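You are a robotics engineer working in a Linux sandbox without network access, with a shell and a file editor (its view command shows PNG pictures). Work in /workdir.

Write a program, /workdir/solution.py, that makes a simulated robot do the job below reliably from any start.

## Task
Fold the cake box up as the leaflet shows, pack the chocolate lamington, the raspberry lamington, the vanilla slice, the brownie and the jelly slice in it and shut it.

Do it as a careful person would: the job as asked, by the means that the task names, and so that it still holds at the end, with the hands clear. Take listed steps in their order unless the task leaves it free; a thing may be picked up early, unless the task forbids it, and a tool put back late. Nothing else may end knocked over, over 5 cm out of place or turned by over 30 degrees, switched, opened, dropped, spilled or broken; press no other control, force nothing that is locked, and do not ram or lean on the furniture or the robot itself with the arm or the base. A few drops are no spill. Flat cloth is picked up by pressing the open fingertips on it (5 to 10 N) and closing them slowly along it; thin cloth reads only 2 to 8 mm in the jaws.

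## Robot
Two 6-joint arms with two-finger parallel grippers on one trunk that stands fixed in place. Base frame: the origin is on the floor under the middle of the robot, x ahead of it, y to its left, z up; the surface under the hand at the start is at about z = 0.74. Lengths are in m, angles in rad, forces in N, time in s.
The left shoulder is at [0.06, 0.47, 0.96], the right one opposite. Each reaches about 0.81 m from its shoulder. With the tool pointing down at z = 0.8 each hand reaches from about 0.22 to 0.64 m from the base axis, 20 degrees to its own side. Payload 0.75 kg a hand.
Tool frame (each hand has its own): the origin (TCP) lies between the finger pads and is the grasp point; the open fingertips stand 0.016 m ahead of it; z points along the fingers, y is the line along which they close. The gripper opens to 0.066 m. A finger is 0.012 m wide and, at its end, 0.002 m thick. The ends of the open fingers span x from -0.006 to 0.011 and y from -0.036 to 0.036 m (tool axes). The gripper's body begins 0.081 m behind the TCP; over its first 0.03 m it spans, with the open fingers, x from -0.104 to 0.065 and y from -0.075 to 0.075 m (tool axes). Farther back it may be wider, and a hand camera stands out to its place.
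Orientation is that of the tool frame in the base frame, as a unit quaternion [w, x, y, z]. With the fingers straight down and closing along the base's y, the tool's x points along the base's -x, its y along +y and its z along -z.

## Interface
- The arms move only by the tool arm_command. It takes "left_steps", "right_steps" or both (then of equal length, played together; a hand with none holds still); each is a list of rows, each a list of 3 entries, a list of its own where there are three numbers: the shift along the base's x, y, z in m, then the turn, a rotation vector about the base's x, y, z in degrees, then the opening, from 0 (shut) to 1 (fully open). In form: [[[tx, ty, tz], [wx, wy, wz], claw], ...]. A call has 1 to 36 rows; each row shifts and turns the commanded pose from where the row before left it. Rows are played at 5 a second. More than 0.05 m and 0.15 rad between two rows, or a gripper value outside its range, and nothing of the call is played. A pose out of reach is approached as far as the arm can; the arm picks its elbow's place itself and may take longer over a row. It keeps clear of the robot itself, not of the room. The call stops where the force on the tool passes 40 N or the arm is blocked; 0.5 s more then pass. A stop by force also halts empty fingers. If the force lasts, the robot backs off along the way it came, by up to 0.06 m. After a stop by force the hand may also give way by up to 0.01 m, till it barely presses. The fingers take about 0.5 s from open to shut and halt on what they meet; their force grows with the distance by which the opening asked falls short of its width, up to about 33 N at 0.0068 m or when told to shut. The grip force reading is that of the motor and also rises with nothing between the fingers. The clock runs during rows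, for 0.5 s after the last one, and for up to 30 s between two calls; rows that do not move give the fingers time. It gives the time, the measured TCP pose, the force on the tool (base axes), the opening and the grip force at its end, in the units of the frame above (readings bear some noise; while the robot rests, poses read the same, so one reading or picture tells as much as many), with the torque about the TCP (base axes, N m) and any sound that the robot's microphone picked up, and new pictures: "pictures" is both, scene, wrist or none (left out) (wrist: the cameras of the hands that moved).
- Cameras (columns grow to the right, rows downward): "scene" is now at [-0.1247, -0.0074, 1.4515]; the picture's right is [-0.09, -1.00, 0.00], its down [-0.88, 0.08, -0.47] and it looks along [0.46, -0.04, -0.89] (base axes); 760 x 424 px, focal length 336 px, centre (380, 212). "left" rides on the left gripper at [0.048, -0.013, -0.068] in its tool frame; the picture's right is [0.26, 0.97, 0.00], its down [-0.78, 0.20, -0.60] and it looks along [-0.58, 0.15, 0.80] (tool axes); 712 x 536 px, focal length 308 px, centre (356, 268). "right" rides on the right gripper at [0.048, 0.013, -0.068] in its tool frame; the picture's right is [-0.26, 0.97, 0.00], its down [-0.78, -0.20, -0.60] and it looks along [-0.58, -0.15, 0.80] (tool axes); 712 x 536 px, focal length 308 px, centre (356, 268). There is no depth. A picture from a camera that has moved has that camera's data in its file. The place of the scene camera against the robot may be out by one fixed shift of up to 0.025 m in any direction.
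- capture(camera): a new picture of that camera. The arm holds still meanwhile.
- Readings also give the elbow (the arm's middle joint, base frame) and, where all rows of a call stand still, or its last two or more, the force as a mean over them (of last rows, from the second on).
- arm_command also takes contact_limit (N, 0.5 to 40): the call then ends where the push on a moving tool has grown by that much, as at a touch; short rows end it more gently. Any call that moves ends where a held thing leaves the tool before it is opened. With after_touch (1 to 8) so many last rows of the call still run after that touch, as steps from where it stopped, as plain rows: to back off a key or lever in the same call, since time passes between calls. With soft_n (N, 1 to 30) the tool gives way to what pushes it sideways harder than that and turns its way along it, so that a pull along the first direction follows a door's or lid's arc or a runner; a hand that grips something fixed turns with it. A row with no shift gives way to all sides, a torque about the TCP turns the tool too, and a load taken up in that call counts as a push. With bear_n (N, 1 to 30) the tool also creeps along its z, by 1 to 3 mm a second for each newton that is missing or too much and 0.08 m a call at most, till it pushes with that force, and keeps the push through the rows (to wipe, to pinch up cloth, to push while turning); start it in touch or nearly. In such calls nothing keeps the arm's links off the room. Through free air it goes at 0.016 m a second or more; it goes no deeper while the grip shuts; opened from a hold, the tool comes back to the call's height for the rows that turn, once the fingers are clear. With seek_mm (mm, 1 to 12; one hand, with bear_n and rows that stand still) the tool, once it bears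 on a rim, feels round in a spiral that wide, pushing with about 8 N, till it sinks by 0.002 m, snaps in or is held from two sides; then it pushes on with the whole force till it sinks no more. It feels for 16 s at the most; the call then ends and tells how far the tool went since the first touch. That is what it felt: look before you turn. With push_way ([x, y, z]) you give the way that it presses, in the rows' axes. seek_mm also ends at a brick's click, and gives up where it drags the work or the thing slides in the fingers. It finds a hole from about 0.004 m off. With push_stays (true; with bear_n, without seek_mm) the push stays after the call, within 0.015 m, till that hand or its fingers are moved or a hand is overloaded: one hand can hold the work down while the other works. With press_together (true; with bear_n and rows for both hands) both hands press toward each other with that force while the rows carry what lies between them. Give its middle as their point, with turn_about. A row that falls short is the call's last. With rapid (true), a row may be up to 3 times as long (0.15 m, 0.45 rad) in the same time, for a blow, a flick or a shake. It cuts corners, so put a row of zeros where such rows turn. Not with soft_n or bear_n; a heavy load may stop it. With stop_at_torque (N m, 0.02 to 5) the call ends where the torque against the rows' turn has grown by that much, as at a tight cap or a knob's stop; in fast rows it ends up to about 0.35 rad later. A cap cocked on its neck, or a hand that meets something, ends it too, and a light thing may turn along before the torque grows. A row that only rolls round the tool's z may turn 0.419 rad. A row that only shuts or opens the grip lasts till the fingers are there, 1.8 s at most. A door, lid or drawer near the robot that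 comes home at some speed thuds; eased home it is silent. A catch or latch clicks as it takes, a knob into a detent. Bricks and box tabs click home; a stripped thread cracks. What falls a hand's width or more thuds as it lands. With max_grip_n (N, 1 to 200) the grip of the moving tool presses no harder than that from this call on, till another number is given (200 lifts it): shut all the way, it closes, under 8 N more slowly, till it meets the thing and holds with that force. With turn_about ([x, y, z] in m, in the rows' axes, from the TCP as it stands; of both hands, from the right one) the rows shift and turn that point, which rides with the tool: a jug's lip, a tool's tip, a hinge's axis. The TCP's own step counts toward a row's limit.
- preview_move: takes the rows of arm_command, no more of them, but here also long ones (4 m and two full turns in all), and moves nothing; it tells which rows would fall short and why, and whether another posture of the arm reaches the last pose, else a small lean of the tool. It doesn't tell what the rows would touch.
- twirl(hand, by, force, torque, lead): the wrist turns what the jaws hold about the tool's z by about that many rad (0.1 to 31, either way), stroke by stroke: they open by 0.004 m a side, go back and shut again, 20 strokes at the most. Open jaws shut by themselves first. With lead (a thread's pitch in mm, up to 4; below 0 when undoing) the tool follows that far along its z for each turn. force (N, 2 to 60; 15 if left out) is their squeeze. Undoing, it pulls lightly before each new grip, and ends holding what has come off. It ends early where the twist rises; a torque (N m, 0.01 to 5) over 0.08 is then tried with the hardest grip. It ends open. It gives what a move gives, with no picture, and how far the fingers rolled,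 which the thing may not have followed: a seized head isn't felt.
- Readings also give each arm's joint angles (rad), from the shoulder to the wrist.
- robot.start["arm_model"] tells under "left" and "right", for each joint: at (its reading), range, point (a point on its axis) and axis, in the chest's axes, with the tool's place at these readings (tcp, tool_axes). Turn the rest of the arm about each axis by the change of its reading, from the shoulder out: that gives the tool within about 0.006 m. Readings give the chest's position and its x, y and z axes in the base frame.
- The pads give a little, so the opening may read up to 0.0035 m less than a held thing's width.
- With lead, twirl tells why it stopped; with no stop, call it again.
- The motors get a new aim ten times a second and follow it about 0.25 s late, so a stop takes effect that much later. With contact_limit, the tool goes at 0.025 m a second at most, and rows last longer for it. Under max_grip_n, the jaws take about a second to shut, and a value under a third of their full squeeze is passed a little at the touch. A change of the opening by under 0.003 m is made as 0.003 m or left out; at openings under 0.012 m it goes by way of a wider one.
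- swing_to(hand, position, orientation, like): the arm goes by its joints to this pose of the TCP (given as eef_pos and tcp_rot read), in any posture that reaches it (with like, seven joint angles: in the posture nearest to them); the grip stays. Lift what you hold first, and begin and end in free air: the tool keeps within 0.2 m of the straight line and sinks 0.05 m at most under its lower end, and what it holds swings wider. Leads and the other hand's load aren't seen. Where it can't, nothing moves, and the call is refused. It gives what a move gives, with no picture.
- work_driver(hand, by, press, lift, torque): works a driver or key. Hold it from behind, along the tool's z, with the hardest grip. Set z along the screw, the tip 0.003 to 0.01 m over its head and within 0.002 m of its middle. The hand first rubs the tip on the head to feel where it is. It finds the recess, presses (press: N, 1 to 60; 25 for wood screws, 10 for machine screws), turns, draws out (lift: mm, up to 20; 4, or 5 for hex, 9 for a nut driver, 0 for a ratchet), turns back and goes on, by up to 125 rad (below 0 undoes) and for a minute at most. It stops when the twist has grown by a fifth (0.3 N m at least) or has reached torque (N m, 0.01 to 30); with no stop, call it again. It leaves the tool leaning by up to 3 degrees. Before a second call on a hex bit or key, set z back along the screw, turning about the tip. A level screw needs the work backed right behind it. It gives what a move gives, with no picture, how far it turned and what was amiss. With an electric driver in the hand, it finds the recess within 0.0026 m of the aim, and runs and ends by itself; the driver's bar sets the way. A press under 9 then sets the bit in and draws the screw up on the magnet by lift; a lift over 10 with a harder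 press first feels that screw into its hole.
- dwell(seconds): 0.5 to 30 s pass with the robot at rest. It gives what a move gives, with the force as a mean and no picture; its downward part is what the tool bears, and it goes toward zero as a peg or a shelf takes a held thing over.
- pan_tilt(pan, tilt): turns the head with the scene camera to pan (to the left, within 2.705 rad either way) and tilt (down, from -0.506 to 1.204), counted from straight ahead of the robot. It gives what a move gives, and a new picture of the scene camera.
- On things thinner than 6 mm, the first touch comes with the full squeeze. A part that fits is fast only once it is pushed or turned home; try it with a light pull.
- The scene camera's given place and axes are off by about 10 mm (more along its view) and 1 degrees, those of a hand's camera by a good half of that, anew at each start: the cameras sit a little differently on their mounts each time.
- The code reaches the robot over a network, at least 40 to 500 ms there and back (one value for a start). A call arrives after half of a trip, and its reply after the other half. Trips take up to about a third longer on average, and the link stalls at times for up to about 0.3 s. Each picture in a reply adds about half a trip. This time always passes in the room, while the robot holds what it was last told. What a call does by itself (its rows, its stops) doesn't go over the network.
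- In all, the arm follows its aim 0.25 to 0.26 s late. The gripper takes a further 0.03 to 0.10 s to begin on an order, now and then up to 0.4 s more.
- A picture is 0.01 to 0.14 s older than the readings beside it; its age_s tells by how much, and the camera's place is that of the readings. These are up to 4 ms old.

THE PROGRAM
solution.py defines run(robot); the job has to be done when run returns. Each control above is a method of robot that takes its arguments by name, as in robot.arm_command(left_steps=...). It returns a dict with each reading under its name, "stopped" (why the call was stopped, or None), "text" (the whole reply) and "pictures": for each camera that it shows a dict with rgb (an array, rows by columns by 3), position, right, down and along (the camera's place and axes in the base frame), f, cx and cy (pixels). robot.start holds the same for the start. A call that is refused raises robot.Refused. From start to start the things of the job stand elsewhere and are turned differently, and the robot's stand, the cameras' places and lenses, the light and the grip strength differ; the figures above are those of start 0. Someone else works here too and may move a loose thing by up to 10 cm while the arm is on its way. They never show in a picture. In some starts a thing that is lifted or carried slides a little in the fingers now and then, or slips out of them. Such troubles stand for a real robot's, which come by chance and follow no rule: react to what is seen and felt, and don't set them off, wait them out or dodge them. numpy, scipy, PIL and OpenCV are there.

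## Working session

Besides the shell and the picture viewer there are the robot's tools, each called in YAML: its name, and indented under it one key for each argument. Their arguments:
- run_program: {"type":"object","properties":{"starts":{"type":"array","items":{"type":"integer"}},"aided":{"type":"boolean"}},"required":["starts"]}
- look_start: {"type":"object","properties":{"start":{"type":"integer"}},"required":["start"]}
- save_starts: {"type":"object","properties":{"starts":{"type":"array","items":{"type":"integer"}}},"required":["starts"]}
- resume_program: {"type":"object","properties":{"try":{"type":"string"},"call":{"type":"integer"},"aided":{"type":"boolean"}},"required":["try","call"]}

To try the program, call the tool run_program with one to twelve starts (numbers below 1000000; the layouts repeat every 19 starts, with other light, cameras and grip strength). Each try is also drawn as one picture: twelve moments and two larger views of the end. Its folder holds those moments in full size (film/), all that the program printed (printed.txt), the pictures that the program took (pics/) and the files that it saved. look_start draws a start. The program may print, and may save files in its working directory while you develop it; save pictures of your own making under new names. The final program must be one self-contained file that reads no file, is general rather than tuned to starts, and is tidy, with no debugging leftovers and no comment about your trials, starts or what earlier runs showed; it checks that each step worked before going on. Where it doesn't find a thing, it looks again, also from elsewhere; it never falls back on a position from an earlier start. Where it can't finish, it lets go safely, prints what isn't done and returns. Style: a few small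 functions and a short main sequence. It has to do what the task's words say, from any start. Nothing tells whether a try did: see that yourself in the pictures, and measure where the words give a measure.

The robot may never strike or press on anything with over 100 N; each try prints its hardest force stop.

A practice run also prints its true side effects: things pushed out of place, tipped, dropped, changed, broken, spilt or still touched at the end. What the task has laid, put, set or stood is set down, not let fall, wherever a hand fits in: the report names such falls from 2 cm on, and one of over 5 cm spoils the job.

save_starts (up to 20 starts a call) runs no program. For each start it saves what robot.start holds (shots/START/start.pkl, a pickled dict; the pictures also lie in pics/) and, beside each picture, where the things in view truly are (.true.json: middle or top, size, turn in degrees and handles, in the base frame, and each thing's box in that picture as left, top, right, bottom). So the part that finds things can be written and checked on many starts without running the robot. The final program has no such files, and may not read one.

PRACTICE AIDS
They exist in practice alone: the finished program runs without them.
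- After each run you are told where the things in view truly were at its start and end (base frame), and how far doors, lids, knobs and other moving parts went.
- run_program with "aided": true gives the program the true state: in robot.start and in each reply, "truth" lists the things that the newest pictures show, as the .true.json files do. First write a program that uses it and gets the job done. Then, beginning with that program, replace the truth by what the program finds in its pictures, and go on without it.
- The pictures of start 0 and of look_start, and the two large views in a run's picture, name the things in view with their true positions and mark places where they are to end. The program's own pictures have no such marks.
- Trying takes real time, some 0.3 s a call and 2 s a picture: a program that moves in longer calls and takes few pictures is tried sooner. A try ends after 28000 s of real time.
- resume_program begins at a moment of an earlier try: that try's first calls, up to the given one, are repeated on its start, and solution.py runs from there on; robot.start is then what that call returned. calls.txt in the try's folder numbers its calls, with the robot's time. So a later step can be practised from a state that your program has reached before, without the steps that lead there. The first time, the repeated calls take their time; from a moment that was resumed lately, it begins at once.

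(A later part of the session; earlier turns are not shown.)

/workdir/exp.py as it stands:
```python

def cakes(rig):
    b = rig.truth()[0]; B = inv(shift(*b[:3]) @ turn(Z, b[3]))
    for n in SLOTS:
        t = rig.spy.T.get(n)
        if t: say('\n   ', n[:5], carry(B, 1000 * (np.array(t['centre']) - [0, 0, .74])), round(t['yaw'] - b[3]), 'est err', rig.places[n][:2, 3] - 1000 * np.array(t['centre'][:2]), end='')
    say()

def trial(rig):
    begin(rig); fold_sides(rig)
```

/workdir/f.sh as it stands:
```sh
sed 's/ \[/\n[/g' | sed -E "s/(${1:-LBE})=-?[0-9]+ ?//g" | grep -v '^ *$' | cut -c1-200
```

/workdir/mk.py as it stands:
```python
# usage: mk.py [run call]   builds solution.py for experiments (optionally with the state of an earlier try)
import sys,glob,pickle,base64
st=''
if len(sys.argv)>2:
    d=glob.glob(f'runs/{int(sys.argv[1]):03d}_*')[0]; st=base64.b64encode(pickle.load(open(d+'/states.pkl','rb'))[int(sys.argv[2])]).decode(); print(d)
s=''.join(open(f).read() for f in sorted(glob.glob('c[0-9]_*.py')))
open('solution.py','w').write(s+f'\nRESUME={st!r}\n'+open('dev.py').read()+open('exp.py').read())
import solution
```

```bash
cd /workdir; cat c3_room.py c4_fold.py
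```

```text
# ---------------------------------------------------------------- making room for a step

class Room:
    """The table's near edge and a height map of what stands on it, from the scene pictures."""
    CELLS = np.mgrid[100:900:5, -500:950:5, 0:1][..., 0].transpose(1, 2, 0)

    def __init__(self, rig):
        table, card, x = False, False, self.CELLS[..., 0]
        for picture in rig.views:
            uv = picture.project(rig.camera(picture), self.CELLS)[0]
            red, warm, light = (sample(picture.colour[..., i], uv) for i in range(3))
            table = table | (light > -.55) & (red < .07)
            card = card | (light > -.7) & (red >= .07) & (red < .5) & (warm > .01) & (x < 680)
        self.edge = min(310, np.percentile(x[opened(table, 7).argmax(0), 0][60:240], 30))
        free = opened(~opened(~(table | card), 2), 5)
        parts = cv2.connectedComponents(free.astype(np.uint8), connectivity=4)[1]
        free = parts == np.bincount(parts[parts > 0]).argmax()
        board = (abs(carry(inv(rig.places['board']), self.CELLS)[..., :2]) - (75, 135)).max(2)
        tall = opened(~free & (x > 320) & (board > 35), 7)
        depth = np.cumsum(tall, 0) * tall - cv2.distanceTransform((~tall).astype(np.uint8), cv2.DIST_L2, 5)
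        self.height = np.maximum(8.5 * depth, 40 - 2 * np.maximum(board, 0))

    def clearance(self, points):
        """About how far these points are from the things on the table."""
        return (points[..., 2] - sample(self.height, (points[..., 1::-1] - self.CELLS[0, 0, 1::-1]) / 5)) / 2

    def margin(self, poses):
        """By how much a hand at these poses clears those things, and keeps over the table where it works low."""
        low = [T[0, 3] - self.edge for T in poses if T[2, 3] < 50]
        return min([(self.clearance(hand_balls(poses)) - HAND[:, 3]).min() + 8, *low])


def approach(rig, goal, height=None):
    """Brings the open left hand to a pose near the box, and makes sure that the box is still there."""
    before = rig.box()
    rig.travel('left', goal, 66, height)
    rig.disturbed(6, 1.5)
    rig.look('scene')
    rig.look('left')
    if norm(gap(before, rig.box()) * [1, 1, 1, 0, 0, 3]) > 25:
        raise Astray


def inspect(rig):
    """Looks at the whole box from above."""
    rig.travel('left', shift(*carry(rig.box(), (-30, 0, rig.ceiling + 60))) @ turn(Y, 15) @ DOWN)
    rig.look('left')


def take(rig, grip, jaws=30.):
    """Comes down on an upright wall, at a pose given against the box, and grips it."""
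    approach(rig, shift(z=60) @ rig.box() @ grip)
    goal = rig.box() @ grip
    rig.settle('left', shift(z=34) @ goal, jaws, 1.5)
    rig.move('left', (goal, jaws))
    rig.grip('left', 0)


def drag(rig, goal):
    """Slides the flat blank to a place on the table under two fingertips."""
    grasp = shift(0, 0, 3) @ DOWN
    approach(rig, shift(z=60) @ rig.box() @ grasp)
    rig.settle('left', shift(z=6) @ rig.box() @ grasp, 66, 2)
    here, d = rig.box() @ grasp, gap(rig.box(), goal) * [1, 1, 0, 0, 0, 0]
    push = rig.press('left', here, 66, 22) * -Z + 7 * d[:3] / (norm(d) + 10)
    say(rig.st('left'))
    rig.move('left', *[(nudge(here, u * d), 66, push) for u in np.linspace(.1, 1, 10)])
    say(rig.st('left'))
    rig.disturbed(8, 3, shift(*gap(here, rig.tool('left'))[:3]))
    rig.move('left', (rig.tool('left'), 66), (shift(z=70) @ rig.tool('left'), 66))


def path_to(rig, goal):
    return [nudge(rig.box(), u * gap(rig.box(), goal)) for u in np.linspace(0, 1, 5)]


def side_grips(rig, goal):
    """The ways in which the left hand can take the box to this pose by an upright side, with their margins."""
    sides = [PANELS[side][1][0] for side in ('right side', 'left side') if rig.angle(side) > 60]
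    grips = [shift(x, 0, 32) @ turn(X, lean) @ turn(Z, yaw) @ DOWN for x in sides for yaw in (90, -90) for lean in (0, -20)]
    ways = [[T @ grip for T in path_to(rig, goal)] for grip in grips]
    return [(rig.margin('left', way[::2], 0) - way[0][2, 2] * 30 - 30, way) for way in ways]


def shove(rig, goal):
    """Takes the box by a side and sets it down at this pose."""
    way = max(side_grips(rig, goal), key=lambda grip: min(15, grip[0]))[1]
    take(rig, inv(rig.box()) @ way[0])
    before = rig.tool('left')
    rig.move('left', *[(shift(z=3) @ T, 0) for T in way], (way[-1], 0), mm=15)
    say('shove', rig.st('left'), end='')
    rig.disturbed(5, 2, rig.tool('left') @ inv(before))
    rig.grip('left', 30)
    rig.move('left', (shift(z=50) @ rig.tool('left'), 30), (shift(z=90) @ rig.tool('left'), 66), mm=20)


def is_flat(rig):
    return max(rig.angle('right side'), rig.angle('left side')) < 60


def best_place(rig, tasks, cost):
    """The cheapest place for the box at which each task (hand, {style: poses}) can be done in one of its styles."""
    room, here, frames = Room(rig), rig.box(), rig.frames()
    outline = np.concatenate([carry(frames[name], EDGE_POINT[EDGE_PANEL == i][::8]) for i, name in enumerate(NAMES)])
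    flat = is_flat(rig)
    yaws = [heading(here[:3, 0])] if flat else range(-24, 33, 8)
    places = [shift(x, y) @ turn(Z, yaw) for x in range(280, 481, 15) for y in range(0, 441, 30) for yaw in yaws]
    best, chosen = -np.inf, None
    for place in [here] + sorted(places, key=cost):
        if 10 - cost(place) <= best:
            break
        M, floor = place @ inv(here), max(best + cost(place), (best + cost(place)) / 10)
        least = min(10, room.clearance(carry(M, outline)).min() + 5, place[0, 3] - room.edge - 35)
        styles = []
        for hand, ways in tasks:
            if least > floor:
                margins = {style: min(least, room.margin(M @ way)) for style, way in ways.items()}
                margins = {style: min(m, rig.margin(hand, M @ ways[style], floor)) for style, m in margins.items() if m > floor}
                styles.append(max(margins, key=margins.get, default=None))
                least = margins.get(styles[-1], -np.inf)
        if least > floor and place is not here:
            passing = [room.clearance(carry(T @ inv(here), outline)).min() for T in path_to(rig, place)]
            least = min(least, min(passing) - min(0, passing[0]) + 10, 10 if flat else max(m for m, _ in side_grips(rig, place)) + 5)
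        if least > floor:
            best, chosen = min(least, 10 * least) - cost(place), (place, styles, least)
    return chosen


def near(x, y, yaw=0.):
    """A cost for places of the box that favours one at which the left arm has a good posture."""
    return lambda place: norm([place[0, 3] - x, (place[1, 3] - y) / 2, 2 * (heading(place[:3, 0]) - yaw)]) / 8


def arrange(rig, cost, *tasks):
    """Moves the box, if need be, to where the tasks can be done. Gives the style for each."""
    here = rig.box()

    def effort(place):
        d = gap(here, place)
        return cost(place) + (5 + norm(d * [1, 1, 0, 0, 0, 2]) / 80 if d.any() else 0)

    place, styles, least = best_place(rig, [(hand, {k: np.array(v) for k, v in ways.items()}) for hand, ways in tasks], effort)
    say('arrange', here[:2, 3], '->', place[:2, 3], f'{heading(place[:3, 0]):.0f}', styles, f'{least:.0f}')
    for _ in range(3):
        if norm(gap(rig.box(), place)[:2]) < 14 and (is_flat(rig) or abs(gap(rig.box(), place)[5]) < 5):
            break
        (drag if is_flat(rig) else shove)(rig, place)
        rig.look('scene')
        rig.look('left')
        say('arranged', gap(place, rig.box()))
    return styles


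# ---------------------------------------------------------------- folding with one hand

class Jaws:
    """Poses of a hand that closes across a crease, in that crease's frame (x out along the flat panel, z up)."""

    def __init__(self, rig, frame, hand='left', camera_side=(-1, 1, 0)):
        self.rig, self.frame, self.hand = rig, frame, hand
        self.flip, self.skew = np.sign(self.F[:3, 1] @ camera_side), 0.

    @property
    def F(self):
        return self.frame()

    def at(self, x, z, lean=0., jaws=66., finger=0, y=0.):
        """Waypoint with the outer (1) or inner (-1) fingertip, or their middle (0), at x, y, z; the hand leans outward."""
        T = self.F @ shift(x, y, z) @ turn(Y, lean) @ shift(-finger * jaws / 2, 0, 4.5 * abs(sin(self.skew)))
        return T @ turn(X, self.skew) @ turn(Z, -90 * self.flip) @ DOWN, jaws

    def tip(self, finger):
        return carry(inv(self.F) @ self.rig.tool(self.hand), finger * self.flip * self.rig.width(self.hand) / 2 * Y)

    def lean(self):
        z = (inv(self.F) @ self.rig.tool(self.hand))[:3, 2]
        return np.degrees(np.arctan2(-z[0], -z[2]))

    def torque(self):
        return self.F[:3, 1] @ self.rig.now[self.hand + '_wrist_torque']

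    def swept(self, x, z, lean, about, degrees):
        """The hand's poses, from where it is, as it shifts and leans about a point."""
        F, here = self.F, self.rig.tool(self.hand)
        about = self.tip(0) if about is None else np.asarray(about, float)
        return [F @ shift(x * u, 0, z * u) @ turn(Y, lean * u, about) @ inv(F) @ here
                for u in np.linspace(0, 1, int(abs(lean) / degrees - .01) + 2)]

    def step(self, x=0., z=0., lean=0., about=None, degrees=6., **options):
        """Shifts and leans the hand's aim, so that a push that it exerts is kept."""
        rig, hand = self.rig, self.hand
        way = [rig.arms[hand].forward(q)[0] for q in rig.solve(hand, self.swept(x, z, lean, about, degrees))]
        aim = nudge(rig.aim[hand], -rig.trim[hand])
        return rig.play({hand: [(nudge(aim, gap(way[0], T)), rig.jaws[hand]) for T in way[1:]]}, degrees=8, **options)

    def go(self, x=0., z=0., lean=0., about=None, degrees=6., **options):
        """Shifts and leans the hand from where it is."""
        jaws = self.rig.jaws[self.hand]
        return self.rig.move(self.hand, *[(T, jaws) for T in self.swept(x, z, lean, about, degrees)[1:]], degrees=8, **options)

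    def leave(self, mm=70.):
        """Draws the hand back along its fingers."""
        return self.go(mm * sin(self.lean()), mm * cos(self.lean()), mm=15)


def inward(rig, hand):
    """Which way along a crease the middle of the box lies."""
    return np.sign(carry(inv(hand.F), rig.box()[:3, 3])[1])


def pinch_ear(rig, ear):
    """Raises a flat ear a little: one fingertip holds the side down, the other lifts the ear's end by friction."""
    hand = Jaws(rig, lambda: rig.hinge(ear))
    y = 4 * inward(rig, hand)
    approach(rig, hand.at(64, 50, 5.5, finger=1, y=y)[0])
    rig.settle('left', *hand.at(62, 9, 5.5, finger=1, y=y))
    rig.look('left')
    rig.settle('left', *hand.at(60.5, 3.5, 5.5, finger=1, y=y))
    rig.press('left', *hand.at(60.5, 0, 5.5, finger=1, y=y), 26)
    least = hand.torque()
    say('pinch', rig.st('left', hand.F, hand.flip), f'L{hand.lean():.1f} T{least:.2f}', end='')
    for n in range(12):
        hand.step(lean=-(1.5 if n == 0 else .5))
        least = min(least, hand.torque())
        if hand.torque() > least + .45:
            break
    say(' n', n, rig.st('left', hand.F, hand.flip), f'L{hand.lean():.1f} T{hand.torque():.2f}')
    rig.grip('left', 0, 8)
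    say(rig.st('left', hand.F, hand.flip), end='')
    hand.step(lean=-34, about=hand.tip(-1), degrees=6)
    say(rig.st('left', hand.F, hand.flip), end='')
    rig.grip('left', 66)
    hand.go(z=50, lean=30)
    rig.judge(*[{ear: angle} for angle in (12, 0, 24)])


def raise_side(rig, side, ear, tilt=54):
    """Takes the raised ear edge to edge and bends the side up by it."""
    hand = Jaws(rig, lambda: rig.hinge(side))
    e = rig.angle(ear)
    y = (93 + 35 * cos(e)) * np.sign((inv(hand.F) @ rig.hinge(ear))[1, 3])
    z = max(3, 35 * sin(e) - 4)
    approach(rig, hand.at(27, z + 40, y=y)[0], 50)
    rig.settle('left', *hand.at(27, z + 16, y=y))
    rig.settle('left', *hand.at(27, z, y=y))
    say('edge', rig.st('left', hand.F), end='')
    rig.grip('left', 0, 25)
    say(rig.st('left', hand.F), end='')
    hand.go(z=4, lean=-tilt, about=(0, 0, 0))
    say(rig.st('left', hand.F), end='')
    rig.wait(5)
    hand.go(z=3, lean=.5 * tilt, about=(0, 0, 0))
    say(rig.st('left', hand.F), end='')
    rig.grip('left', 58)
    hand.leave(50)
    rig.judge(*[{side: angle, ear: e} for angle in (26, 12, 0, 40)])


def forked(hand, length, depth, angle, lean=None, jaws=0., out=0., back=0.):
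    """Waypoint at which a panel at this angle has its edge so deep on the outer finger, and the jaws shut on it."""
    lean = min(12, 87 - angle) if lean is None else lean
    up, across, normal = (np.array([sin(a), cos(a)]) for a in (lean, lean + 90, -angle))
    edge = length * np.array([cos(angle), sin(angle)]) - 1.5 * normal
    tip = edge + (back - depth) * up + (out - .095 * depth) * across
    width = (3 + (edge - tip) @ normal) / sin(angle + lean)
    return hand.at(*tip, lean, jaws or width, 1)[0], jaws


def fork(rig, hand, length, depth, start, end, hold):
    """Draws a panel whose edge lies on the outer finger into the jaws, bends it over and lets it come back."""
    rig.move('left', *[forked(hand, length, depth, a) for a in np.linspace(start, end, 18)], degrees=6, max_grip_n=200)
    say(rig.st('left', hand.F, hand.flip), end='')
    rig.wait(hold)
    rest = set_after(end - 4, hold)
    rig.move('left', *[forked(hand, length, depth, a, 87 - a) for a in np.linspace(end, rest, 10)[1:]], degrees=7)
    say(rig.st('left', hand.F, hand.flip), end='')
    return rest


def fold_side(rig, side, end=144, hold=30):
    """Catches the edge of a side that stands a little off the table, and folds it."""
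    hand = Jaws(rig, lambda: rig.hinge(side))
    approach(rig, forked(hand, 53, 0, rig.angle(side), 12, 66, 8, 28)[0], 50)
    start = rig.angle(side)
    depth = min(30, (53 * sin(start) - .5) / cos(12))
    jaws = min(66, depth / np.tan(np.radians(start + 12)) + 26)
    rig.settle('left', *forked(hand, 53, depth, start, 12, jaws, 6, depth + 8))
    rig.settle('left', *forked(hand, 53, depth, start, 12, jaws, 5, 2), tries=1)
    rig.settle('left', *forked(hand, 53, depth, start, 12, jaws), tries=1)
    say(f'fold d{depth:.0f}', rig.st('left', hand.F, hand.flip), end='')
    rig.move('left', forked(hand, 53, depth, start, 12, jaws - 20), forked(hand, 53, depth, start), mm=3)
    say(rig.st('left', hand.F, hand.flip), end='')
    fork(rig, hand, 53, depth, start, end, hold)
    rig.grip('left', 36)
    hand.leave(depth + 30)
    rig.judge(*[{side: angle} for angle in (82, 66, 48, start)])


def put_up_side(rig, side):
    """Takes a side on toward upright from wherever it stands."""
    hand, ways = Jaws(rig, lambda: rig.hinge(side)), {}
    for ear in (name for name in CREASES if PANELS[name][0] == side):
        across, y = Jaws(rig, lambda: rig.hinge(ear)), 127 * np.sign((inv(hand.F) @ rig.hinge(ear))[1, 3])
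        ways[ear] = [w[0] for w in (across.at(28, 0, 6), across.at(20, 18, -32), hand.at(27, 3, y=y), hand.at(16, 27, -54, y=y))]
    if max(map(rig.angle, ways)) > 7:
        ways = {ear: way for ear, way in ways.items() if rig.angle(ear) == max(map(rig.angle, ways))}
    forking = [forked(hand, 53, 24, angle)[0] for angle in (26, 75, 110, 144)]
    ear, _ = arrange(rig, near(345 if 'right' in side else 420, 320), ('left', ways), ('left', {0: forking}))
    for _ in range(2):
        if rig.angle(side) < 17 and rig.angle(ear) < 7:
            pinch_ear(rig, ear)
    if rig.angle(side) < 17:
        raise_side(rig, side, ear)
    if rig.angle(side) >= 17:
        fold_side(rig, side)
```

```bash
cd /workdir; cat c5_front.py c6_lid.py c9_main.py
```

```text
# ---------------------------------------------------------------- the front and the back

def fold_ear(rig, ear, end=138, hold=20):
    """Works the jaws like a compass: one fingertip pins the box down, the other sweeps the ear in."""
    sx, sy = np.sign(PANELS[ear][1])

    def at(angle, flip, push=0., off=0., up=0.):
        """The sweeping tip stands at this angle from the ear's flat place."""
        r, z = np.interp(angle, (0, 130, 150), (28, 31, 31)), np.interp(angle, (30, 80, 130), (8, 12, 27))
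        pin, tip = (carry(rig.box(), (sx * (91.5 + off - v), sy * (93 + u), z + up))
                    for u, v, z in ((12, 63, 3), (r * cos(angle), r * sin(angle), z)))
        y = flip * (tip - pin) / norm(tip - pin)
        x = np.cross(Z, y) / norm(y[:2])
        lean = turn(Y, -flip * sx * sy * np.interp(angle, (90, 130), (24, 8)))
        return pose(np.c_[x, y, np.cross(x, y)], (pin + tip) / 2 + Z) @ lean, min(66, norm(tip - pin)), -push * Z

    angles = np.linspace(-4, end, 14)
    flip, = arrange(rig, near(385, 350 - 20 * sy), ('left', {flip: [at(a, flip)[0] for a in angles[::4]] for flip in (1, -1)}))
    approach(rig, at(-4, flip, 0, 22, 80)[0])
    rig.settle('left', *at(-4, flip, 0, 22, 55)[:2], tolerance=2)
    rig.settle('left', *at(-4, flip, 0, 10, 10)[:2], tries=1)
    rig.move('left', at(-4, flip, 0, 0, 6), at(-4, flip), mm=4)
    newtons = rig.press('left', *at(-4, flip)[:2], 22)
    say('ear', rig.st('left'), end='')
    for i in range(0, 14, 5):
        rig.move('left', *[at(a, flip, newtons) for a in angles[i:i + 5]])
        say(rig.st('left'), end='')
    rig.wait(hold)
    rig.move('left', *[at(a, flip, newtons / 2) for a in np.linspace(end, 48, 7)], at(48, flip, up=75))
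    rig.judge(*[{ear: angle} for angle in (83, 70, 55, 38, 20, 0)])


def tip_over(rig, wall, end=87, hold=25, newtons=25):
    """Bends a flat wall up: holds the box by the top corner of a side and tips it over onto that wall."""
    sy = np.sign(PANELS[wall][1][1])
    corner = carry(inv(rig.hinge(wall)) @ rig.frames()['left side'], (-135.5, 85 * sy, 0))
    grasp = shift(*corner) @ turn(Y, -33) @ turn(Z, 180) @ DOWN

    def at(angle, push=0.):
        F = rig.hinge(wall)
        return F @ turn(Y, angle) @ grasp, 0, push * (.25 * sin(3 * min(angle, 60)) * F[:3, 0] - Z)

    arrange(rig, near(400 - 10 * sy, 350 - 20 * sy), ('left', {0: [at(a)[0] for a in np.linspace(0, end, 5)]}))
    take(rig, inv(rig.box()) @ at(0)[0])
    say('tip', rig.st('left'), end='')
    rig.move('left', at(7), at(14))
    say(rig.st('left'), end='')
    push = rig.press('left', at(14)[0], 0, newtons)
    say(f'push {push:.0f}', rig.st('left'), end='')
    way = [at(a, push * np.interp(a, (35, 70), (1, .5))) for a in np.linspace(14, end, 13)]
    for i in range(0, 12, 3):
        rig.move('left', *way[i:i + 4], degrees=6)
        say(rig.st('left'), end='')
    rig.wait(hold)
    rig.move('left', *[at(a, 4 * a / end) for a in np.linspace(end, 0, 13)[1:]], degrees=8)
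    say(rig.st('left'), end='')
    rig.grip('left', 30)
    rig.move('left', (rig.tool('left') @ shift(z=-60), 30), (rig.tool('left') @ shift(z=-80), 66))
    rig.judge(*[{wall: angle} for angle in ((50, 35, 18, 0) if sy < 0 else (26, 13, 0, 40))])


ROLL = ('front wall', 'wall top', 'inner wall')
LOCKED = {'front wall': 90, 'wall top': 79, 'inner wall': 101, 'right side': 89, 'left side': 90, 'right front ear': 90, 'left front ear': 90}


def on_roll(rig, angles, along, x=0.):
    """A point on the outside of the inner wall, so far from its crease, with the front's creases at these angles."""
    return carry(rig.bent(dict(zip(ROLL, angles)))['inner wall'], (x, -156.5 - along, -1.5))


def crease_top(rig, low=44, end=-37, hold=20):
    """Takes the front wall's rim between the fingertips, with the inner wall deep in the jaws, and bends the wall top over."""
    hand = Jaws(rig, lambda: rig.hinge('front wall'), camera_side=(-1, 0, 0))

    def at(wall, lean, back=-2., push=0., jaws=0.):
        x, z = 53 * cos(wall) + back * sin(lean), 1.5 + 53 * sin(wall) + back * cos(lean)
        return *hand.at(x, z, lean, jaws), -push * Z

    start = rig.angle('front wall')
    arrange(rig, near(385, 370), ('left', {0: [at(start, 90 - start)[0], at(low, end)[0], hand.at(-72, 66, 8, finger=-1)[0]]}))
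    approach(rig, at(start, 90 - start, 85)[0])
    start = rig.angle('front wall')
    rig.settle('left', *at(start, 90 - start, 66, jaws=30)[:2])
    rig.settle('left', *at(start, 90 - start, jaws=30)[:2])
    rig.grip('left', 0, 14)
    say('top', rig.st('left'), end='')
    for way in np.linspace((start, 90 - start, -2, 2), (low, end, 4, 5), 15).reshape(3, 5, 4):
        rig.move('left', *[at(*a) for a in way], degrees=7)
        say(rig.st('left'), end='')
    rig.wait(hold)
    rig.move('left', *[at(*a) for a in np.linspace((low, end, 4), (start, -10, 4), 7)[1:]], degrees=7)
    say(rig.st('left'), end='')
    rig.grip('left', 40)
    hand.leave(80)
    rig.judge(*[dict(zip(ROLL, (start + 2, angle, 1))) for angle in (37, 20, 0, 52)])


def lock_front(rig, slide=30, along=39):
    """Rolls the inner wall over the ears and down, with the other finger behind the front wall, and squeezes it home.

    The inner finger's back takes the wall's edge along. It overshoots, so that the box slides and the front wall stands up.
    """
    hand = Jaws(rig, lambda: rig.hinge('front wall'), camera_side=(-1, 0, 0))
    rest, ahead = np.array([rig.angle(name) for name in ROLL]), rig.box()[:3, 1]
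    x, _, z = carry(inv(hand.F), on_roll(rig, rest, 49))
    first, level = np.array([x + 13, z - 6, -22]), np.array([-3 - along - slide, 66, 8])

    def rolling(slope):
        x, z = -7 - along * cos(slope) - 1.5 * sin(slope), 54.5 - along * sin(slope) + 1.5 * cos(slope)
        lean = 14 * cos(slope)
        jaws = min(66, (1.5 + 12 * cos(slope) ** 2 - x) / cos(lean))
        return *hand.at(x - slide - 3, z, lean, jaws, -1), 8 * (-Z * np.clip(1.6 - slope / 45, 0, 1) + (.3 - slope / 110) * ahead)

    rig.travel('left', *hand.at(*first + [12, 30, 0], finger=-1))
    rig.settle('left', *hand.at(*first + [4, 0, 0], finger=-1))
    say('lock', rig.st('left'), end='')
    for u in np.linspace(0, 1, 7)[1:]:
        rig.move('left', (*hand.at(*first + np.array([u, min(1, 1.15 * u), u]) * (level - first), finger=-1), 2 * ahead - 3 * Z), mm=6)
        say(rig.st('left'), end='')
    for slope in (6, -12, 12, -6, 15, 30, 45, 60, 75, 90):
        rig.move('left', rolling(slope), mm=5)
        say(rig.st('left'), end='')
    for _ in range(5):
        rig.grip('left', 0)
        say(rig.st('left'), end='')
        if rig.width('left') < 11:
            break
        rig.grip('left', rig.width('left') + 6)
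    clicked = False
    for lean in (-hand.lean() - 10, 14, -18):
        if not clicked:
            hand.step(z=-3 * rig.give('left'), lean=lean, degrees=3)
            clicked = 'click' in rig.now['text']
            say(rig.st('left'), end='')
    rig.move('left', hand.at(*hand.tip(0)[::2], 0, 0))
    rig.grip('left', 66)
    hand.leave(70)
    rig.disturbed(15, 3, shift(*ahead * 12))
    if clicked:
        rig.firm = tuple(LOCKED)
        for name, angle in LOCKED.items():
            rig.expect(name, angle, .7)
        rig.judge({})
    else:
        rig.judge(*[dict(zip(ROLL, angles)) for angles in ((55, 50, 60), (90, 79, 100), (70, 60, 80), (55, 45, 30), rest)])


def square(rig, side):
    """Pinches a side that has sagged outward upright again."""
    x = 93 * np.sign(PANELS[side][1][0])
    take(rig, max((shift(x, 0, 34) @ turn(Z, yaw) @ DOWN for yaw in (90, -90)), key=lambda T: rig.margin('left', [rig.box() @ T])), 44)
    rig.move('left', (rig.tool('left'), 30), (shift(z=60) @ rig.tool('left'), 30))
    rig.judge({side: 84})


# ---------------------------------------------------------------- the lid

def lifted(rig, degrees):
    """The motion that swings the lid up from the table about the back wall's foot."""
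    F = rig.hinge('back wall')
    return turn(F[:3, 1], -degrees, F[:3, 3])


def rolled(hand, length, angle, push=0., slack=0., pin=35):
    """Waypoint at which the inner fingertip pins the lid down and the outer finger holds a flap at this angle."""
    lean = np.interp(angle, (70, 120, 140, 160), (-8, -34, -34, -26))
    edge = np.array([pin + length * cos(angle) + 1.5 * sin(angle), length * sin(angle) - 1.5 * cos(angle) - 1.5])
    on_edge = edge @ [cos(lean) - .095 * sin(lean), -sin(lean) - .095 * cos(lean)]
    on_back = (1.5 + pin * sin(angle) + 1.5 * cos(angle)) / sin(angle + lean)
    return *hand.at(-pin, 1.5, lean, slack + (on_edge if angle + lean < 85 else on_back), -1), -push * Z


def fold_flap(rig, flap, end=160, hold=12, newtons=25):
    """Folds a wing or the flap of the raised lid.

    With the outer finger under its edge, the inner fingertip takes the lid down to the table, where it is folded.
    """
    flat = rig.box() @ shift(z=1.5) @ flat_hinge(flap)
    hand, start = Jaws(rig, lambda: flat), rig.angle('back wall') + rig.angle('lid')
    wing = 'wing' in flap
    length = 42 if wing else 44

    def hovering(slope, up=0., out=0.):
        tip = carry(lifted(rig, slope) @ flat, (length - 75 + out + .35 * slope * wing, 0, 1.5 + up))
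        x, y, z = carry(inv(flat), tip)
        return hand.at(x, z, 35 - slope * (not wing), 66, -1, y)

    def poses(style):
        hand.flip, hand.skew = style
        way = [hovering(start, 60, 30), hovering(start), hovering(landing), hand.at(21, 0, 20)]
        way += [forked(hand, length, 28, a) for a in range(45, 126, 20)] + [rolled(hand, length, a) for a in (70, 120, 160) * wing]
        return [waypoint[0] for waypoint in way]

    landing = np.degrees(38 / (PANELS[flap][1][1] - 96.5 - 31 * (not wing)))
    styles = {(flip, skew): poses((flip, skew)) for skew in (0, 20, -20) for flip in (1, -1)}
    (hand.flip, hand.skew), = arrange(rig, near(415, 320, -8) if 'left' in flap else near(385, 325, 4), ('left', styles))
    flat = rig.box() @ shift(z=1.5) @ flat_hinge(flap)
    approach(rig, hovering(start, 60, 30)[0])
    start = rig.angle('back wall') + rig.angle('lid')
    flat = rig.box() @ shift(z=1.5) @ flat_hinge(flap)
    rig.settle('left', *hovering(start, 12, 26))
    rig.settle('left', *hovering(start, 5, 2), tries=1)
    say('curl', rig.st('left'), end='')
    rig.move('left', *[hovering(slope) for slope in np.linspace(start, landing, 6)], degrees=6)
    say(rig.st('left'), end='')
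    for lean, jaws in ((35, 56), (30, 46), (22, 38), (12, 32)):
        rig.move('left', (*hand.at(length - 21, -1, lean, jaws, 1), -4 * Z), mm=4)
        say(rig.st('left'), end='')
    rest = fork(rig, hand, length, 28, 45, 126, 0)
    grasp = rig.tool('left')
    if wing:
        x, _, z = hand.tip(0)
        flat = flat @ shift(x - z * np.tan(np.radians(hand.lean())))
        rig.move('left', rolled(hand, length, rest, slack=5), mm=5)
        say(rig.st('left'), end='')
        push = rig.press('left', *rolled(hand, length, rest, slack=5)[:2], newtons)
        say(rig.st('left'), end='')
        way = [rolled(hand, length, a, push) for a in np.linspace(rest, end, 13)]
        ironing = [(*hand.at(-24, z, lean, jaws, 1), -push * Z) for z, lean, jaws in ((6, -14, 22), (3, 2, 36))]
        rig.move('left', *way)
        say(push, rig.st('left'), end='')
        rig.move('left', *ironing)
        say(rig.st('left'), end='')
        rig.wait(hold)
        rig.move('left', ironing[0], *way[:4:-2], rolled(hand, length, 85, slack=5), degrees=7)
        say(rig.st('left'), end='')
        grasp = hand.at(-3, 16, -10)[0]
        rig.move('left', (grasp, 24), (grasp, 0), max_grip_n=15)
    rig.move('left', *[(lifted(rig, slope) @ grasp, 0) for slope in np.linspace(0, start, 6)], degrees=7)
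    say(rig.st('left'), end='')
    rig.grip('left', 40)
    rig.move('left', (rig.tool('left') @ shift(z=-70), 40), mm=15)
    rig.judge(*[{flap: angle} for angle in ((96, 80, 64, 45, 22, 0) if wing else (66, 82, 45, 22, 0))])


# ---------------------------------------------------------------- the job

def locate(rig):
    """Finds the box and the cakes with the hands out of the way, turning the head if they don't show."""
    rig.park('right')
    rig.park('left')
    for pan in (None, .2, -.2, 0.):
        if pan is not None:
            rig.now.update(rig.robot.pan_tilt(pan=pan, tilt=1.05))
        picture = rig.capture('scene')
        rig.search(picture)
        rig.note(picture)
        if rig.agreement(picture) > .75 and find_board(rig, picture):
            rig.views = rig.views[:1] + [picture]
            return inspect(rig)
    raise Failed('the box or the board is not to be seen')


def ensure(rig, what, done, action, *arguments, tries=3):
    """Repeats an action till its result is seen."""
    astray = False
    for _ in range(tries):
        try:
            if astray:
                locate(rig)
            if done():
                return
            astray = False
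            say('\nSTEP', action.__name__, arguments, rig.spy.n)
            action(rig, *arguments)
        except Astray:
            say('ASTRAY')
            astray = True
    if astray or not done():
        raise Failed(what)


def bend(rig, crease, least, action, *arguments):
    ensure(rig, f'the {crease} is not folded', lambda: rig.angle(crease) >= least, action, *arguments)


def fold_sides(rig):
    for side in ('right side', 'left side'):
        bend(rig, side, 68, put_up_side, side)


def fold_front(rig):
    for ear in ('right front ear', 'left front ear'):
        bend(rig, ear, 70, fold_ear, ear)
    bend(rig, 'front wall', 40, tip_over, 'front wall', 87, 25)
    for side in ('right side', 'left side'):
        if rig.angle(side) < 79:
            bend(rig, side, 76, square, side)
    bend(rig, 'wall top', 25, crease_top)
    ensure(rig, 'the front wall is not locked', lambda: rig.firm, lock_front)


def fold_back(rig):
    for ear in ('right back ear', 'left back ear'):
        bend(rig, ear, 72, fold_ear, ear)
    bend(rig, 'back wall', 18, tip_over, 'back wall', 84, 0)
    rig.ceiling = 190.
    for flap, least in (('right lid wing', 84), ('lid flap', 52), ('left lid wing', 84)):
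        bend(rig, flap, least, fold_flap, flap)


def begin(rig):
    rig.x[BOX][:2] = 420, 250
    rig.views = [rig.capture('scene')]
    ensure(rig, 'the box is not to be seen', lambda: 'left' in rig.mount, locate)
```

```bash
cd /workdir; cat c7_cake.py c8_shut.py
```

```text
# ---------------------------------------------------------------- the cakes

BROWN, ROSY = ((.28, -.12, -1.8), (.8, .17, .15)), ((.4, -.5, -.5), (2.5, -.03, .7))
YELLOW, WHITE = ((.05, -.015, .36), (.27, .6, 1)), ((.07, -.25, .1), (.33, -.02, 1))
# thing: size, depth of its coloured part, range of its colour, and its usual colour
LOOKS = {
    'chocolate lamington': ((44, 44, 28), 25, BROWN, (.41, .04, -.2)),
    'raspberry lamington': ((44, 44, 28), 25, ROSY, (.58, -.26, .3)),
    'vanilla slice': ((36, 54, 27), 2, YELLOW, (.19, .06, .55)),
    'brownie': ((36, 54, 24), 24, BROWN, (.42, .04, -.62)),
    'jelly slice': ((36, 54, 26), 4, ROSY, (1.1, -.2, -.05)),
    'board': ((150, 270, 10), 5, WHITE, (.17, -.09, .45)),
}


def find(picture, camera, name, guess, radius):
    """The pose of a cake or the board that stands within radius of the guess and as high, or None."""
    size, depth, colours, usual = LOOKS[name]
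    corners = np.array([(x * size[0], y * size[1], size[2] - z) for x in (-.5, .5) for y in (-.5, .5) for z in (0, depth)])
    found = []
    for outline, free, colour in picture.patches(*colours):
        x, y, _ = picture.on_plane(camera, outline, guess[2, 3] + corners[:, 2].mean()).mean(0)
        place, off = pose(guess[:3, :3], (x, y, guess[2, 3])), norm([x, y] - guess[:2, 3])
        share = cv2.contourArea(outline) / cv2.contourArea(picture.hull(camera, carry(place, corners)))
        if off < radius and .35 < share < 1.5:
            found.append((norm((colour - usual) * [.5, 1, 1]) + .5 * abs(share - .85) + .1 * off / radius, free, place))
    if found:
        _, free, place = min(found, key=lambda f: f[0])
        return picture.fit_block(camera, free, corners, place)


SLOTS = {'chocolate lamington': (-33, -38), 'raspberry lamington': (33, -38),
         'vanilla slice': (0, 28), 'brownie': (50, 28), 'jelly slice': (-50, 28)}
# The outline of the fingers and the cameras across the jaws: x and z from the fingertips.
PROFILE = np.linspace([(-110, 0, -98), (-55, 0, -98), (-31, 0, -75), (5, 0, 0), (21, 0, -75), (32, 0, -82), (60, 0, -82)],
                      [(-55, 0, -98), (-31, 0, -75), (-5, 0, 0), (21, 0, -75), (32, 0, -82), (60, 0, -82), (60, 0, -105)], 20).reshape(-1, 3)


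def slot(rig, name):
    return rig.box() @ shift(*SLOTS[name], 3)


def cake_grip(spin, lean):
    """The hand's pose against a cake: closing across its width (spin 90 or 270) or its length."""
    return shift(z=12) @ turn(Z, spin) @ turn(Y, -lean) @ DOWN


def span(name, spin):
    return LOOKS[name][0][spin % 180 == 0]


def off_others(rig, name, points):
    """How far these points are from the other cakes."""
    return min((abs(carry(inv(rig.places[other]), points)) - np.multiply(LOOKS[other][0], (.5, .5, 1))).max(1).min()
               for other in SLOTS if other != name)


def grip_margin(rig, hand, name, T, jaws):
    """By how much a hand can reach this pose from above, and keeps off the box's walls and the other cakes there."""
    P = carry(inv(rig.box()) @ T, PROFILE)
    walls = np.maximum(abs(abs(P[:, :2]).max(1) - 92) - 6, P[:, 2] - 55).min()
    fingers = [(x * (5 + .3 * h), y * (jaws / 2 + 2.4 + .2 * h), -h) for x in (-1, 0, 1) for y in (-1, 1) for h in (0, 8, 16)]
    least = min(walls + 3, off_others(rig, name, carry(T, fingers)) - 2)
    return min(least, rig.margin(hand, [T, shift(z=65) @ T], 0)) if least > 0 else least


def best_carry(rig, name, source, target):
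    """How best to take a cake from one place to another: merit (below 0 if it can't be), hand, grip, turn of the cake."""
    options = []
    for hand in OFFSET:
        for lean in (0, 12, 24, 30, 35, -12):
            pick, put = ({spin: grip_margin(rig, hand, name, T @ cake_grip(spin, lean), span(name, spin) + room)
                          for spin in range(0, 360, 90)} for T, room in ((source, 22), (target, 2)))
            for a in pick:
                for b in put:
                    if span(name, a) == span(name, b):
                        ease = 1 - abs(lean) / 150 - .4 * (span(name, a) > 50) - .02 * (a != b)
                        options.append((min(pick[a], put[b], 5) * ease, hand, (a, lean), b - a))
    return max(options)


def surface(rig, place):
    """This pose, set on what lies under it: the box's floor, the board or the table."""
    on_box, on_board = (abs(carry(inv(T), place[:3, 3])[:2]) for T in (rig.box(), rig.places['board']))
    return shift(z=(3 if (on_box < 92).all() else 10 if (on_board < (75, 135)).all() else 0) - place[2, 3]) @ place


def spot(rig, picture, name, radius):
    """Looks for a cake within radius of where it was. Tells whether it is there."""
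    for _ in range(2):
        place = find(picture, rig.camera(picture), name, rig.places[name], radius)
        if place is None:
            return False
        old, step = rig.places[name], 90 if 'lamington' in name else 180
        place = surface(rig, place @ turn(Z, -step * round(gap(old, place)[5] / step)))
        rig.places[name] = place
        if place[2, 3] == old[2, 3]:
            break
    return True


def pick(rig, hand, name, grip):
    """Takes a cake gently. Tells whether it is in the jaws."""
    width = span(name, grip[0])
    jaws = min(66, width + 16)
    rig.travel(hand, shift(z=65) @ rig.places[name] @ cake_grip(*grip), height=75 if rig.tool(hand)[1, 3] < rig.box()[1, 3] + 80 else None)
    for height in (65, 32):
        before = rig.places[name]
        rig.settle(hand, shift(z=height) @ before @ cake_grip(*grip), 66, 2 if height > 40 else 1)
        if not spot(rig, rig.capture(hand), name, 40) or norm(gap(before, rig.places[name])) > (25 if height > 40 else 8):
            return False
        say('spot', gap(before, rig.places[name])[[0, 1, 5]], end='')
    goal = rig.places[name] @ cake_grip(*grip)
    rig.settle(hand, shift(z=24) @ goal, jaws)
    rig.settle(hand, goal, jaws, 2.5, 1)
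    rig.grip(hand, 0, 3)
    say(rig.st(hand), end='')
    if abs(rig.width(hand) + 4 - width) < 6:
        return True
    release(rig, hand, jaws)
    return False


def release(rig, hand, jaws):
    rig.grip(hand, jaws)
    rig.move(hand, (shift(z=65) @ rig.tool(hand), jaws))


def put(rig, hand, name, target):
    """Carries the cake in the jaws to a place, given against the box, and sets it down. Tells whether it got there."""
    width, grip = rig.width(hand), inv(rig.places[name]) @ rig.tool(hand)
    rig.move(hand, (shift(z=45) @ rig.tool(hand), 0))
    for height in (70, 60, 10, 0):
        if rig.width(hand) < width - 8:
            rig.grip(hand, 66)
            return False
        goal = shift(z=height) @ rig.box() @ target @ grip
        if height > 68:
            rig.travel(hand, goal, 0, 78)
            rig.look(hand)
        else:
            rig.settle(hand, goal, 0, 1.2, 2 if height else 1)
        say(rig.st(hand), end='')
    rig.places[name] = rig.box() @ target
    release(rig, hand, width + 9)
    rig.grip(hand, 66)
    return spot(rig, rig.capture(hand), name, 25)


def find_board(rig, picture):
    """Looks for the board in a scene picture. Tells whether its place is known."""
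    board = find(picture, rig.camera(picture), 'board', rig.places.get('board', shift(450, -100)), 330)
    if board is not None:
        rig.places['board'] = board
    return 'board' in rig.places


def survey(rig):
    """Finds the board and the cakes in a new scene picture. Gives the names of the cakes that show."""
    picture = rig.look('scene')
    find_board(rig, picture)
    for name in SLOTS:
        rig.places.setdefault(name, rig.places['board'] @ shift(z=10))
    return [name for name in SLOTS if spot(rig, picture, name, 30) or spot(rig, picture, name, 450)]


def packed(rig, name):
    x, y, _ = carry(inv(rig.box()), rig.places[name][:3, 3])
    return norm(np.subtract((x, y), SLOTS[name])) < 12


def halfway(rig, name):
    """A free place on the board from which the other hand can take a cake on."""
    places = [rig.places['board'] @ shift(x, y, 10) for x in range(-44, 45, 22) for y in range(-102, 103, 17)]
    free = [T for T in places if off_others(rig, name, T[None, :3, 3]) > 36]
    free.sort(key=lambda T: norm((T[:3, 3] - rig.arms['left'].shoulder)[:2]))
    return max(free[:8:2], key=lambda T: min(best_carry(rig, name, *leg)[0] for leg in ((rig.places[name], T), (T, slot(rig, name)))))


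def pack(rig, name):
    """Puts a cake in its place in the box, with the hand that reaches both; else by way of a place in between."""
    for _ in range(6):
        target = slot(rig, name)
        merit, hand, grip, spin = best_carry(rig, name, rig.places[name], target)
        if merit <= 0:
            target = halfway(rig, name)
            merit, hand, grip, spin = best_carry(rig, name, rig.places[name], target)
        say('\npack', name, hand, grip, spin, f'{merit:.1f}', target[:3, 3], end=' ')
        rig.park('left' if hand == 'right' else 'right')
        if hand not in rig.mount:
            rig.travel(hand, rig.box() @ shift(0, -170, 110) @ turn(Z, 75) @ turn(Y, -10) @ DOWN, height=110)
            rig.look(hand)
        if not (pick(rig, hand, name, grip) and put(rig, hand, name, inv(rig.box()) @ target @ turn(Z, spin))):
            rig.park(hand)
            survey(rig)
        if packed(rig, name):
            return
    raise Failed(f'the {name} is not packed')


# ---------------------------------------------------------------- shutting the lid

def abreast(rig, point, lean):
    """Pose of the right hand in front of the box, with the upper corners of both fingertips side by side at this point."""
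    return rig.box() @ shift(*point) @ turn(Z, 90) @ turn(Y, -lean) @ DOWN @ shift(4.8)


def on_lid(rig, panel, y, off, *angles):
    """A point on the outside of the lid or its flap, with the back wall, the lid and the flap at these angles."""
    frames = rig.bent(dict(zip(('back wall', 'lid', 'lid flap'), angles)))
    return carry(inv(rig.box()) @ frames[panel], (0, y, -1.5 - off))


def astride(rig, wall, lid, y, off=0.):
    """Waypoint with one left fingertip on the lid's back and, once that is low enough, the other behind the back wall."""
    tip = on_lid(rig, 'lid', y, off, wall, lid)
    reach = np.array([0, 98, 40]) - tip
    lean, jaws = min(38, -heading(reach[1:]) % 360), min(66, norm(reach))
    return rig.box() @ shift(*tip) @ turn(X, -lean) @ shift(y=jaws / 2 + 1) @ DOWN, jaws


def sweep(rig):
    """The lid's way. The fingertip slides toward the hinge as it pushes, so that its friction holds the box down."""
    wall, lid = rig.angle('back wall'), rig.angle('lid')
    return [(wall, lid, 324), (max(wall, 55), lid + 2, 314), (86, max(lid + 4, 10), 290), (90, max(lid + 8, 25), 250), (90, 46, 212), (90, 64, 207)]


def lower_lid(rig, lean):
    """Swings the lid most of the way down with the left hand, while the right keeps the box from sliding."""
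    rig.park('left')
    rig.travel('right', abreast(rig, (0, -150, 100), lean), height=100)
    rig.look('right')
    rig.settle('right', abreast(rig, (0, -110, 42), lean), 66, 2)
    rig.move('right', (abreast(rig, (0, -99, 42), lean), 66))
    say('stop', lean, rig.st('right'), end='')
    rig.travel('left', *astride(rig, *sweep(rig)[0][:2], 375, 30))
    rig.look('left')
    way = sweep(rig)
    rig.settle('left', *astride(rig, *way[0][:2], 340, 22), 2)
    for a, b in zip(way, way[1:]):
        if b == way[-1]:
            rig.move('right', (abreast(rig, (0, -140, 70), lean), 66))
        rig.move('left', *[astride(rig, *angles) for angles in np.linspace(a, b, 5)], mm=12)
        say(rig.st('left'), end='')


def tuck_flap(rig, lean):
    """The right fingertips bend the flap in and lead it down inside the front wall, while the left hand lowers the lid."""
    rest, ahead = rig.angle('lid flap'), rig.box()[:3, 1]

    def both(lid, flap, along, off=0.):
        push = ahead * 3 * max(0, flap - rest) / along * (not off)
        goals = {'right': (abreast(rig, on_lid(rig, 'lid flap', 333 + along, off, 90, lid, flap), lean), 66, push),
                 'left': (*astride(rig, 90, lid, 207), -push - 4 * Z)}
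        rig.play({hand: rig.as_read(hand, [goal]) for hand, goal in goals.items()}, mm=5)
        errors = {hand: gap(rig.tool(hand), goal[0]) for hand, goal in goals.items()}
        for hand in errors:
            rig.trim[hand][:3] += .5 * errors[hand][:3]
        say(' [', *errors['left'][:3].round(), *errors['right'][:3].round(), rig.st('right')[2:], end='')

    rig.move('right', (abreast(rig, (0, -140, 125), lean), 66), mm=20)
    for state in ((65, rest, 27, 25), (66, rest, 27, 8), (66, rest + 4, 27), (66, 88, 27), (67, 100, 27), (68, 106, 27), (71, 107, 27),
                  (74, 107, 26), (77, 105, 24), (80, 102, 21), (82, 99, 17), (82, 96, 17, 12)):
        both(*state)
    rig.move('right', (abreast(rig, (0, -115, 80), lean), 66), (abreast(rig, (0, -105, 125), lean), 66))
    say('let', rig.st('right'), end='')


def press_lid(rig, lean):
    """Presses the lid home, and keeps it there till its crease has eased."""
    rig.move('left', (*astride(rig, 90, 88, 207), -4 * Z - 2 * rig.box()[:3, 1]))
    say(rig.st('left'), end='')
    rig.move('right', *[(abreast(rig, (0, -62, z), lean), 66) for z in (120, 85)])
    say(rig.st('right'), end='')
    rig.move('right', (abreast(rig, (0, -62, 58), lean), 66, -10 * Z), mm=5)
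    say(rig.st('right'), end='')
    rig.wait(30)
    rig.move('left', (rig.box() @ shift(0, 20, 40) @ inv(rig.box()) @ rig.tool('left'), 66))
    rig.move('right', (abreast(rig, (0, -62, 75), lean), 66))
    say(rig.st('right'), end='')
    rig.move('right', (abreast(rig, (0, -150, 130), lean), 66))
    say(rig.st('right'), end='')


def shut(rig, lean=45):
    lower_lid(rig, lean)
    tuck_flap(rig, lean)
    press_lid(rig, lean)


def shutting(rig):
    """What the two hands have to reach to shut the lid."""
    left = [astride(rig, *angles)[0] for angles in sweep(rig)[::2] + [(90, 88, 207)]]
    return ('left', {0: left}), ('right', {lean: [abreast(rig, (0, y, 85), lean) for y in (-150, -55)] for lean in (45, 55)})


def stretch(rig):
    """A cost for places of the box: how far the hands must stretch to take each cake straight to its slot."""
    def cost(place):
        far = [min(max(norm((p - arm.shoulder)[:2]) for p in (rig.places[name][:3, 3], carry(place, (*xy, 0))))
                   for arm in rig.arms.values()) for name, xy in SLOTS.items()]
        return np.clip(np.subtract(far, 640) / 15, 0, 5).sum() + max(0, 335 - place[0, 3]) / 3
    return cost
```

```bash
cd /workdir; nproc; free -g | head -2; cat > r.sh <<'E'
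# usage: r.sh run [filter] [width]
d=$(ls -d runs/$(printf %03d $1)_* | tail -1); echo $d; cat $d/log.txt $d/printed.txt | sh f.sh "${2:-XX}" | cut -c1-${3:-150}
E
python3 mk.py
```

```text
2
               total        used        free      shared  buff/cache   available
Mem:               3           0           3           0           0           3
```

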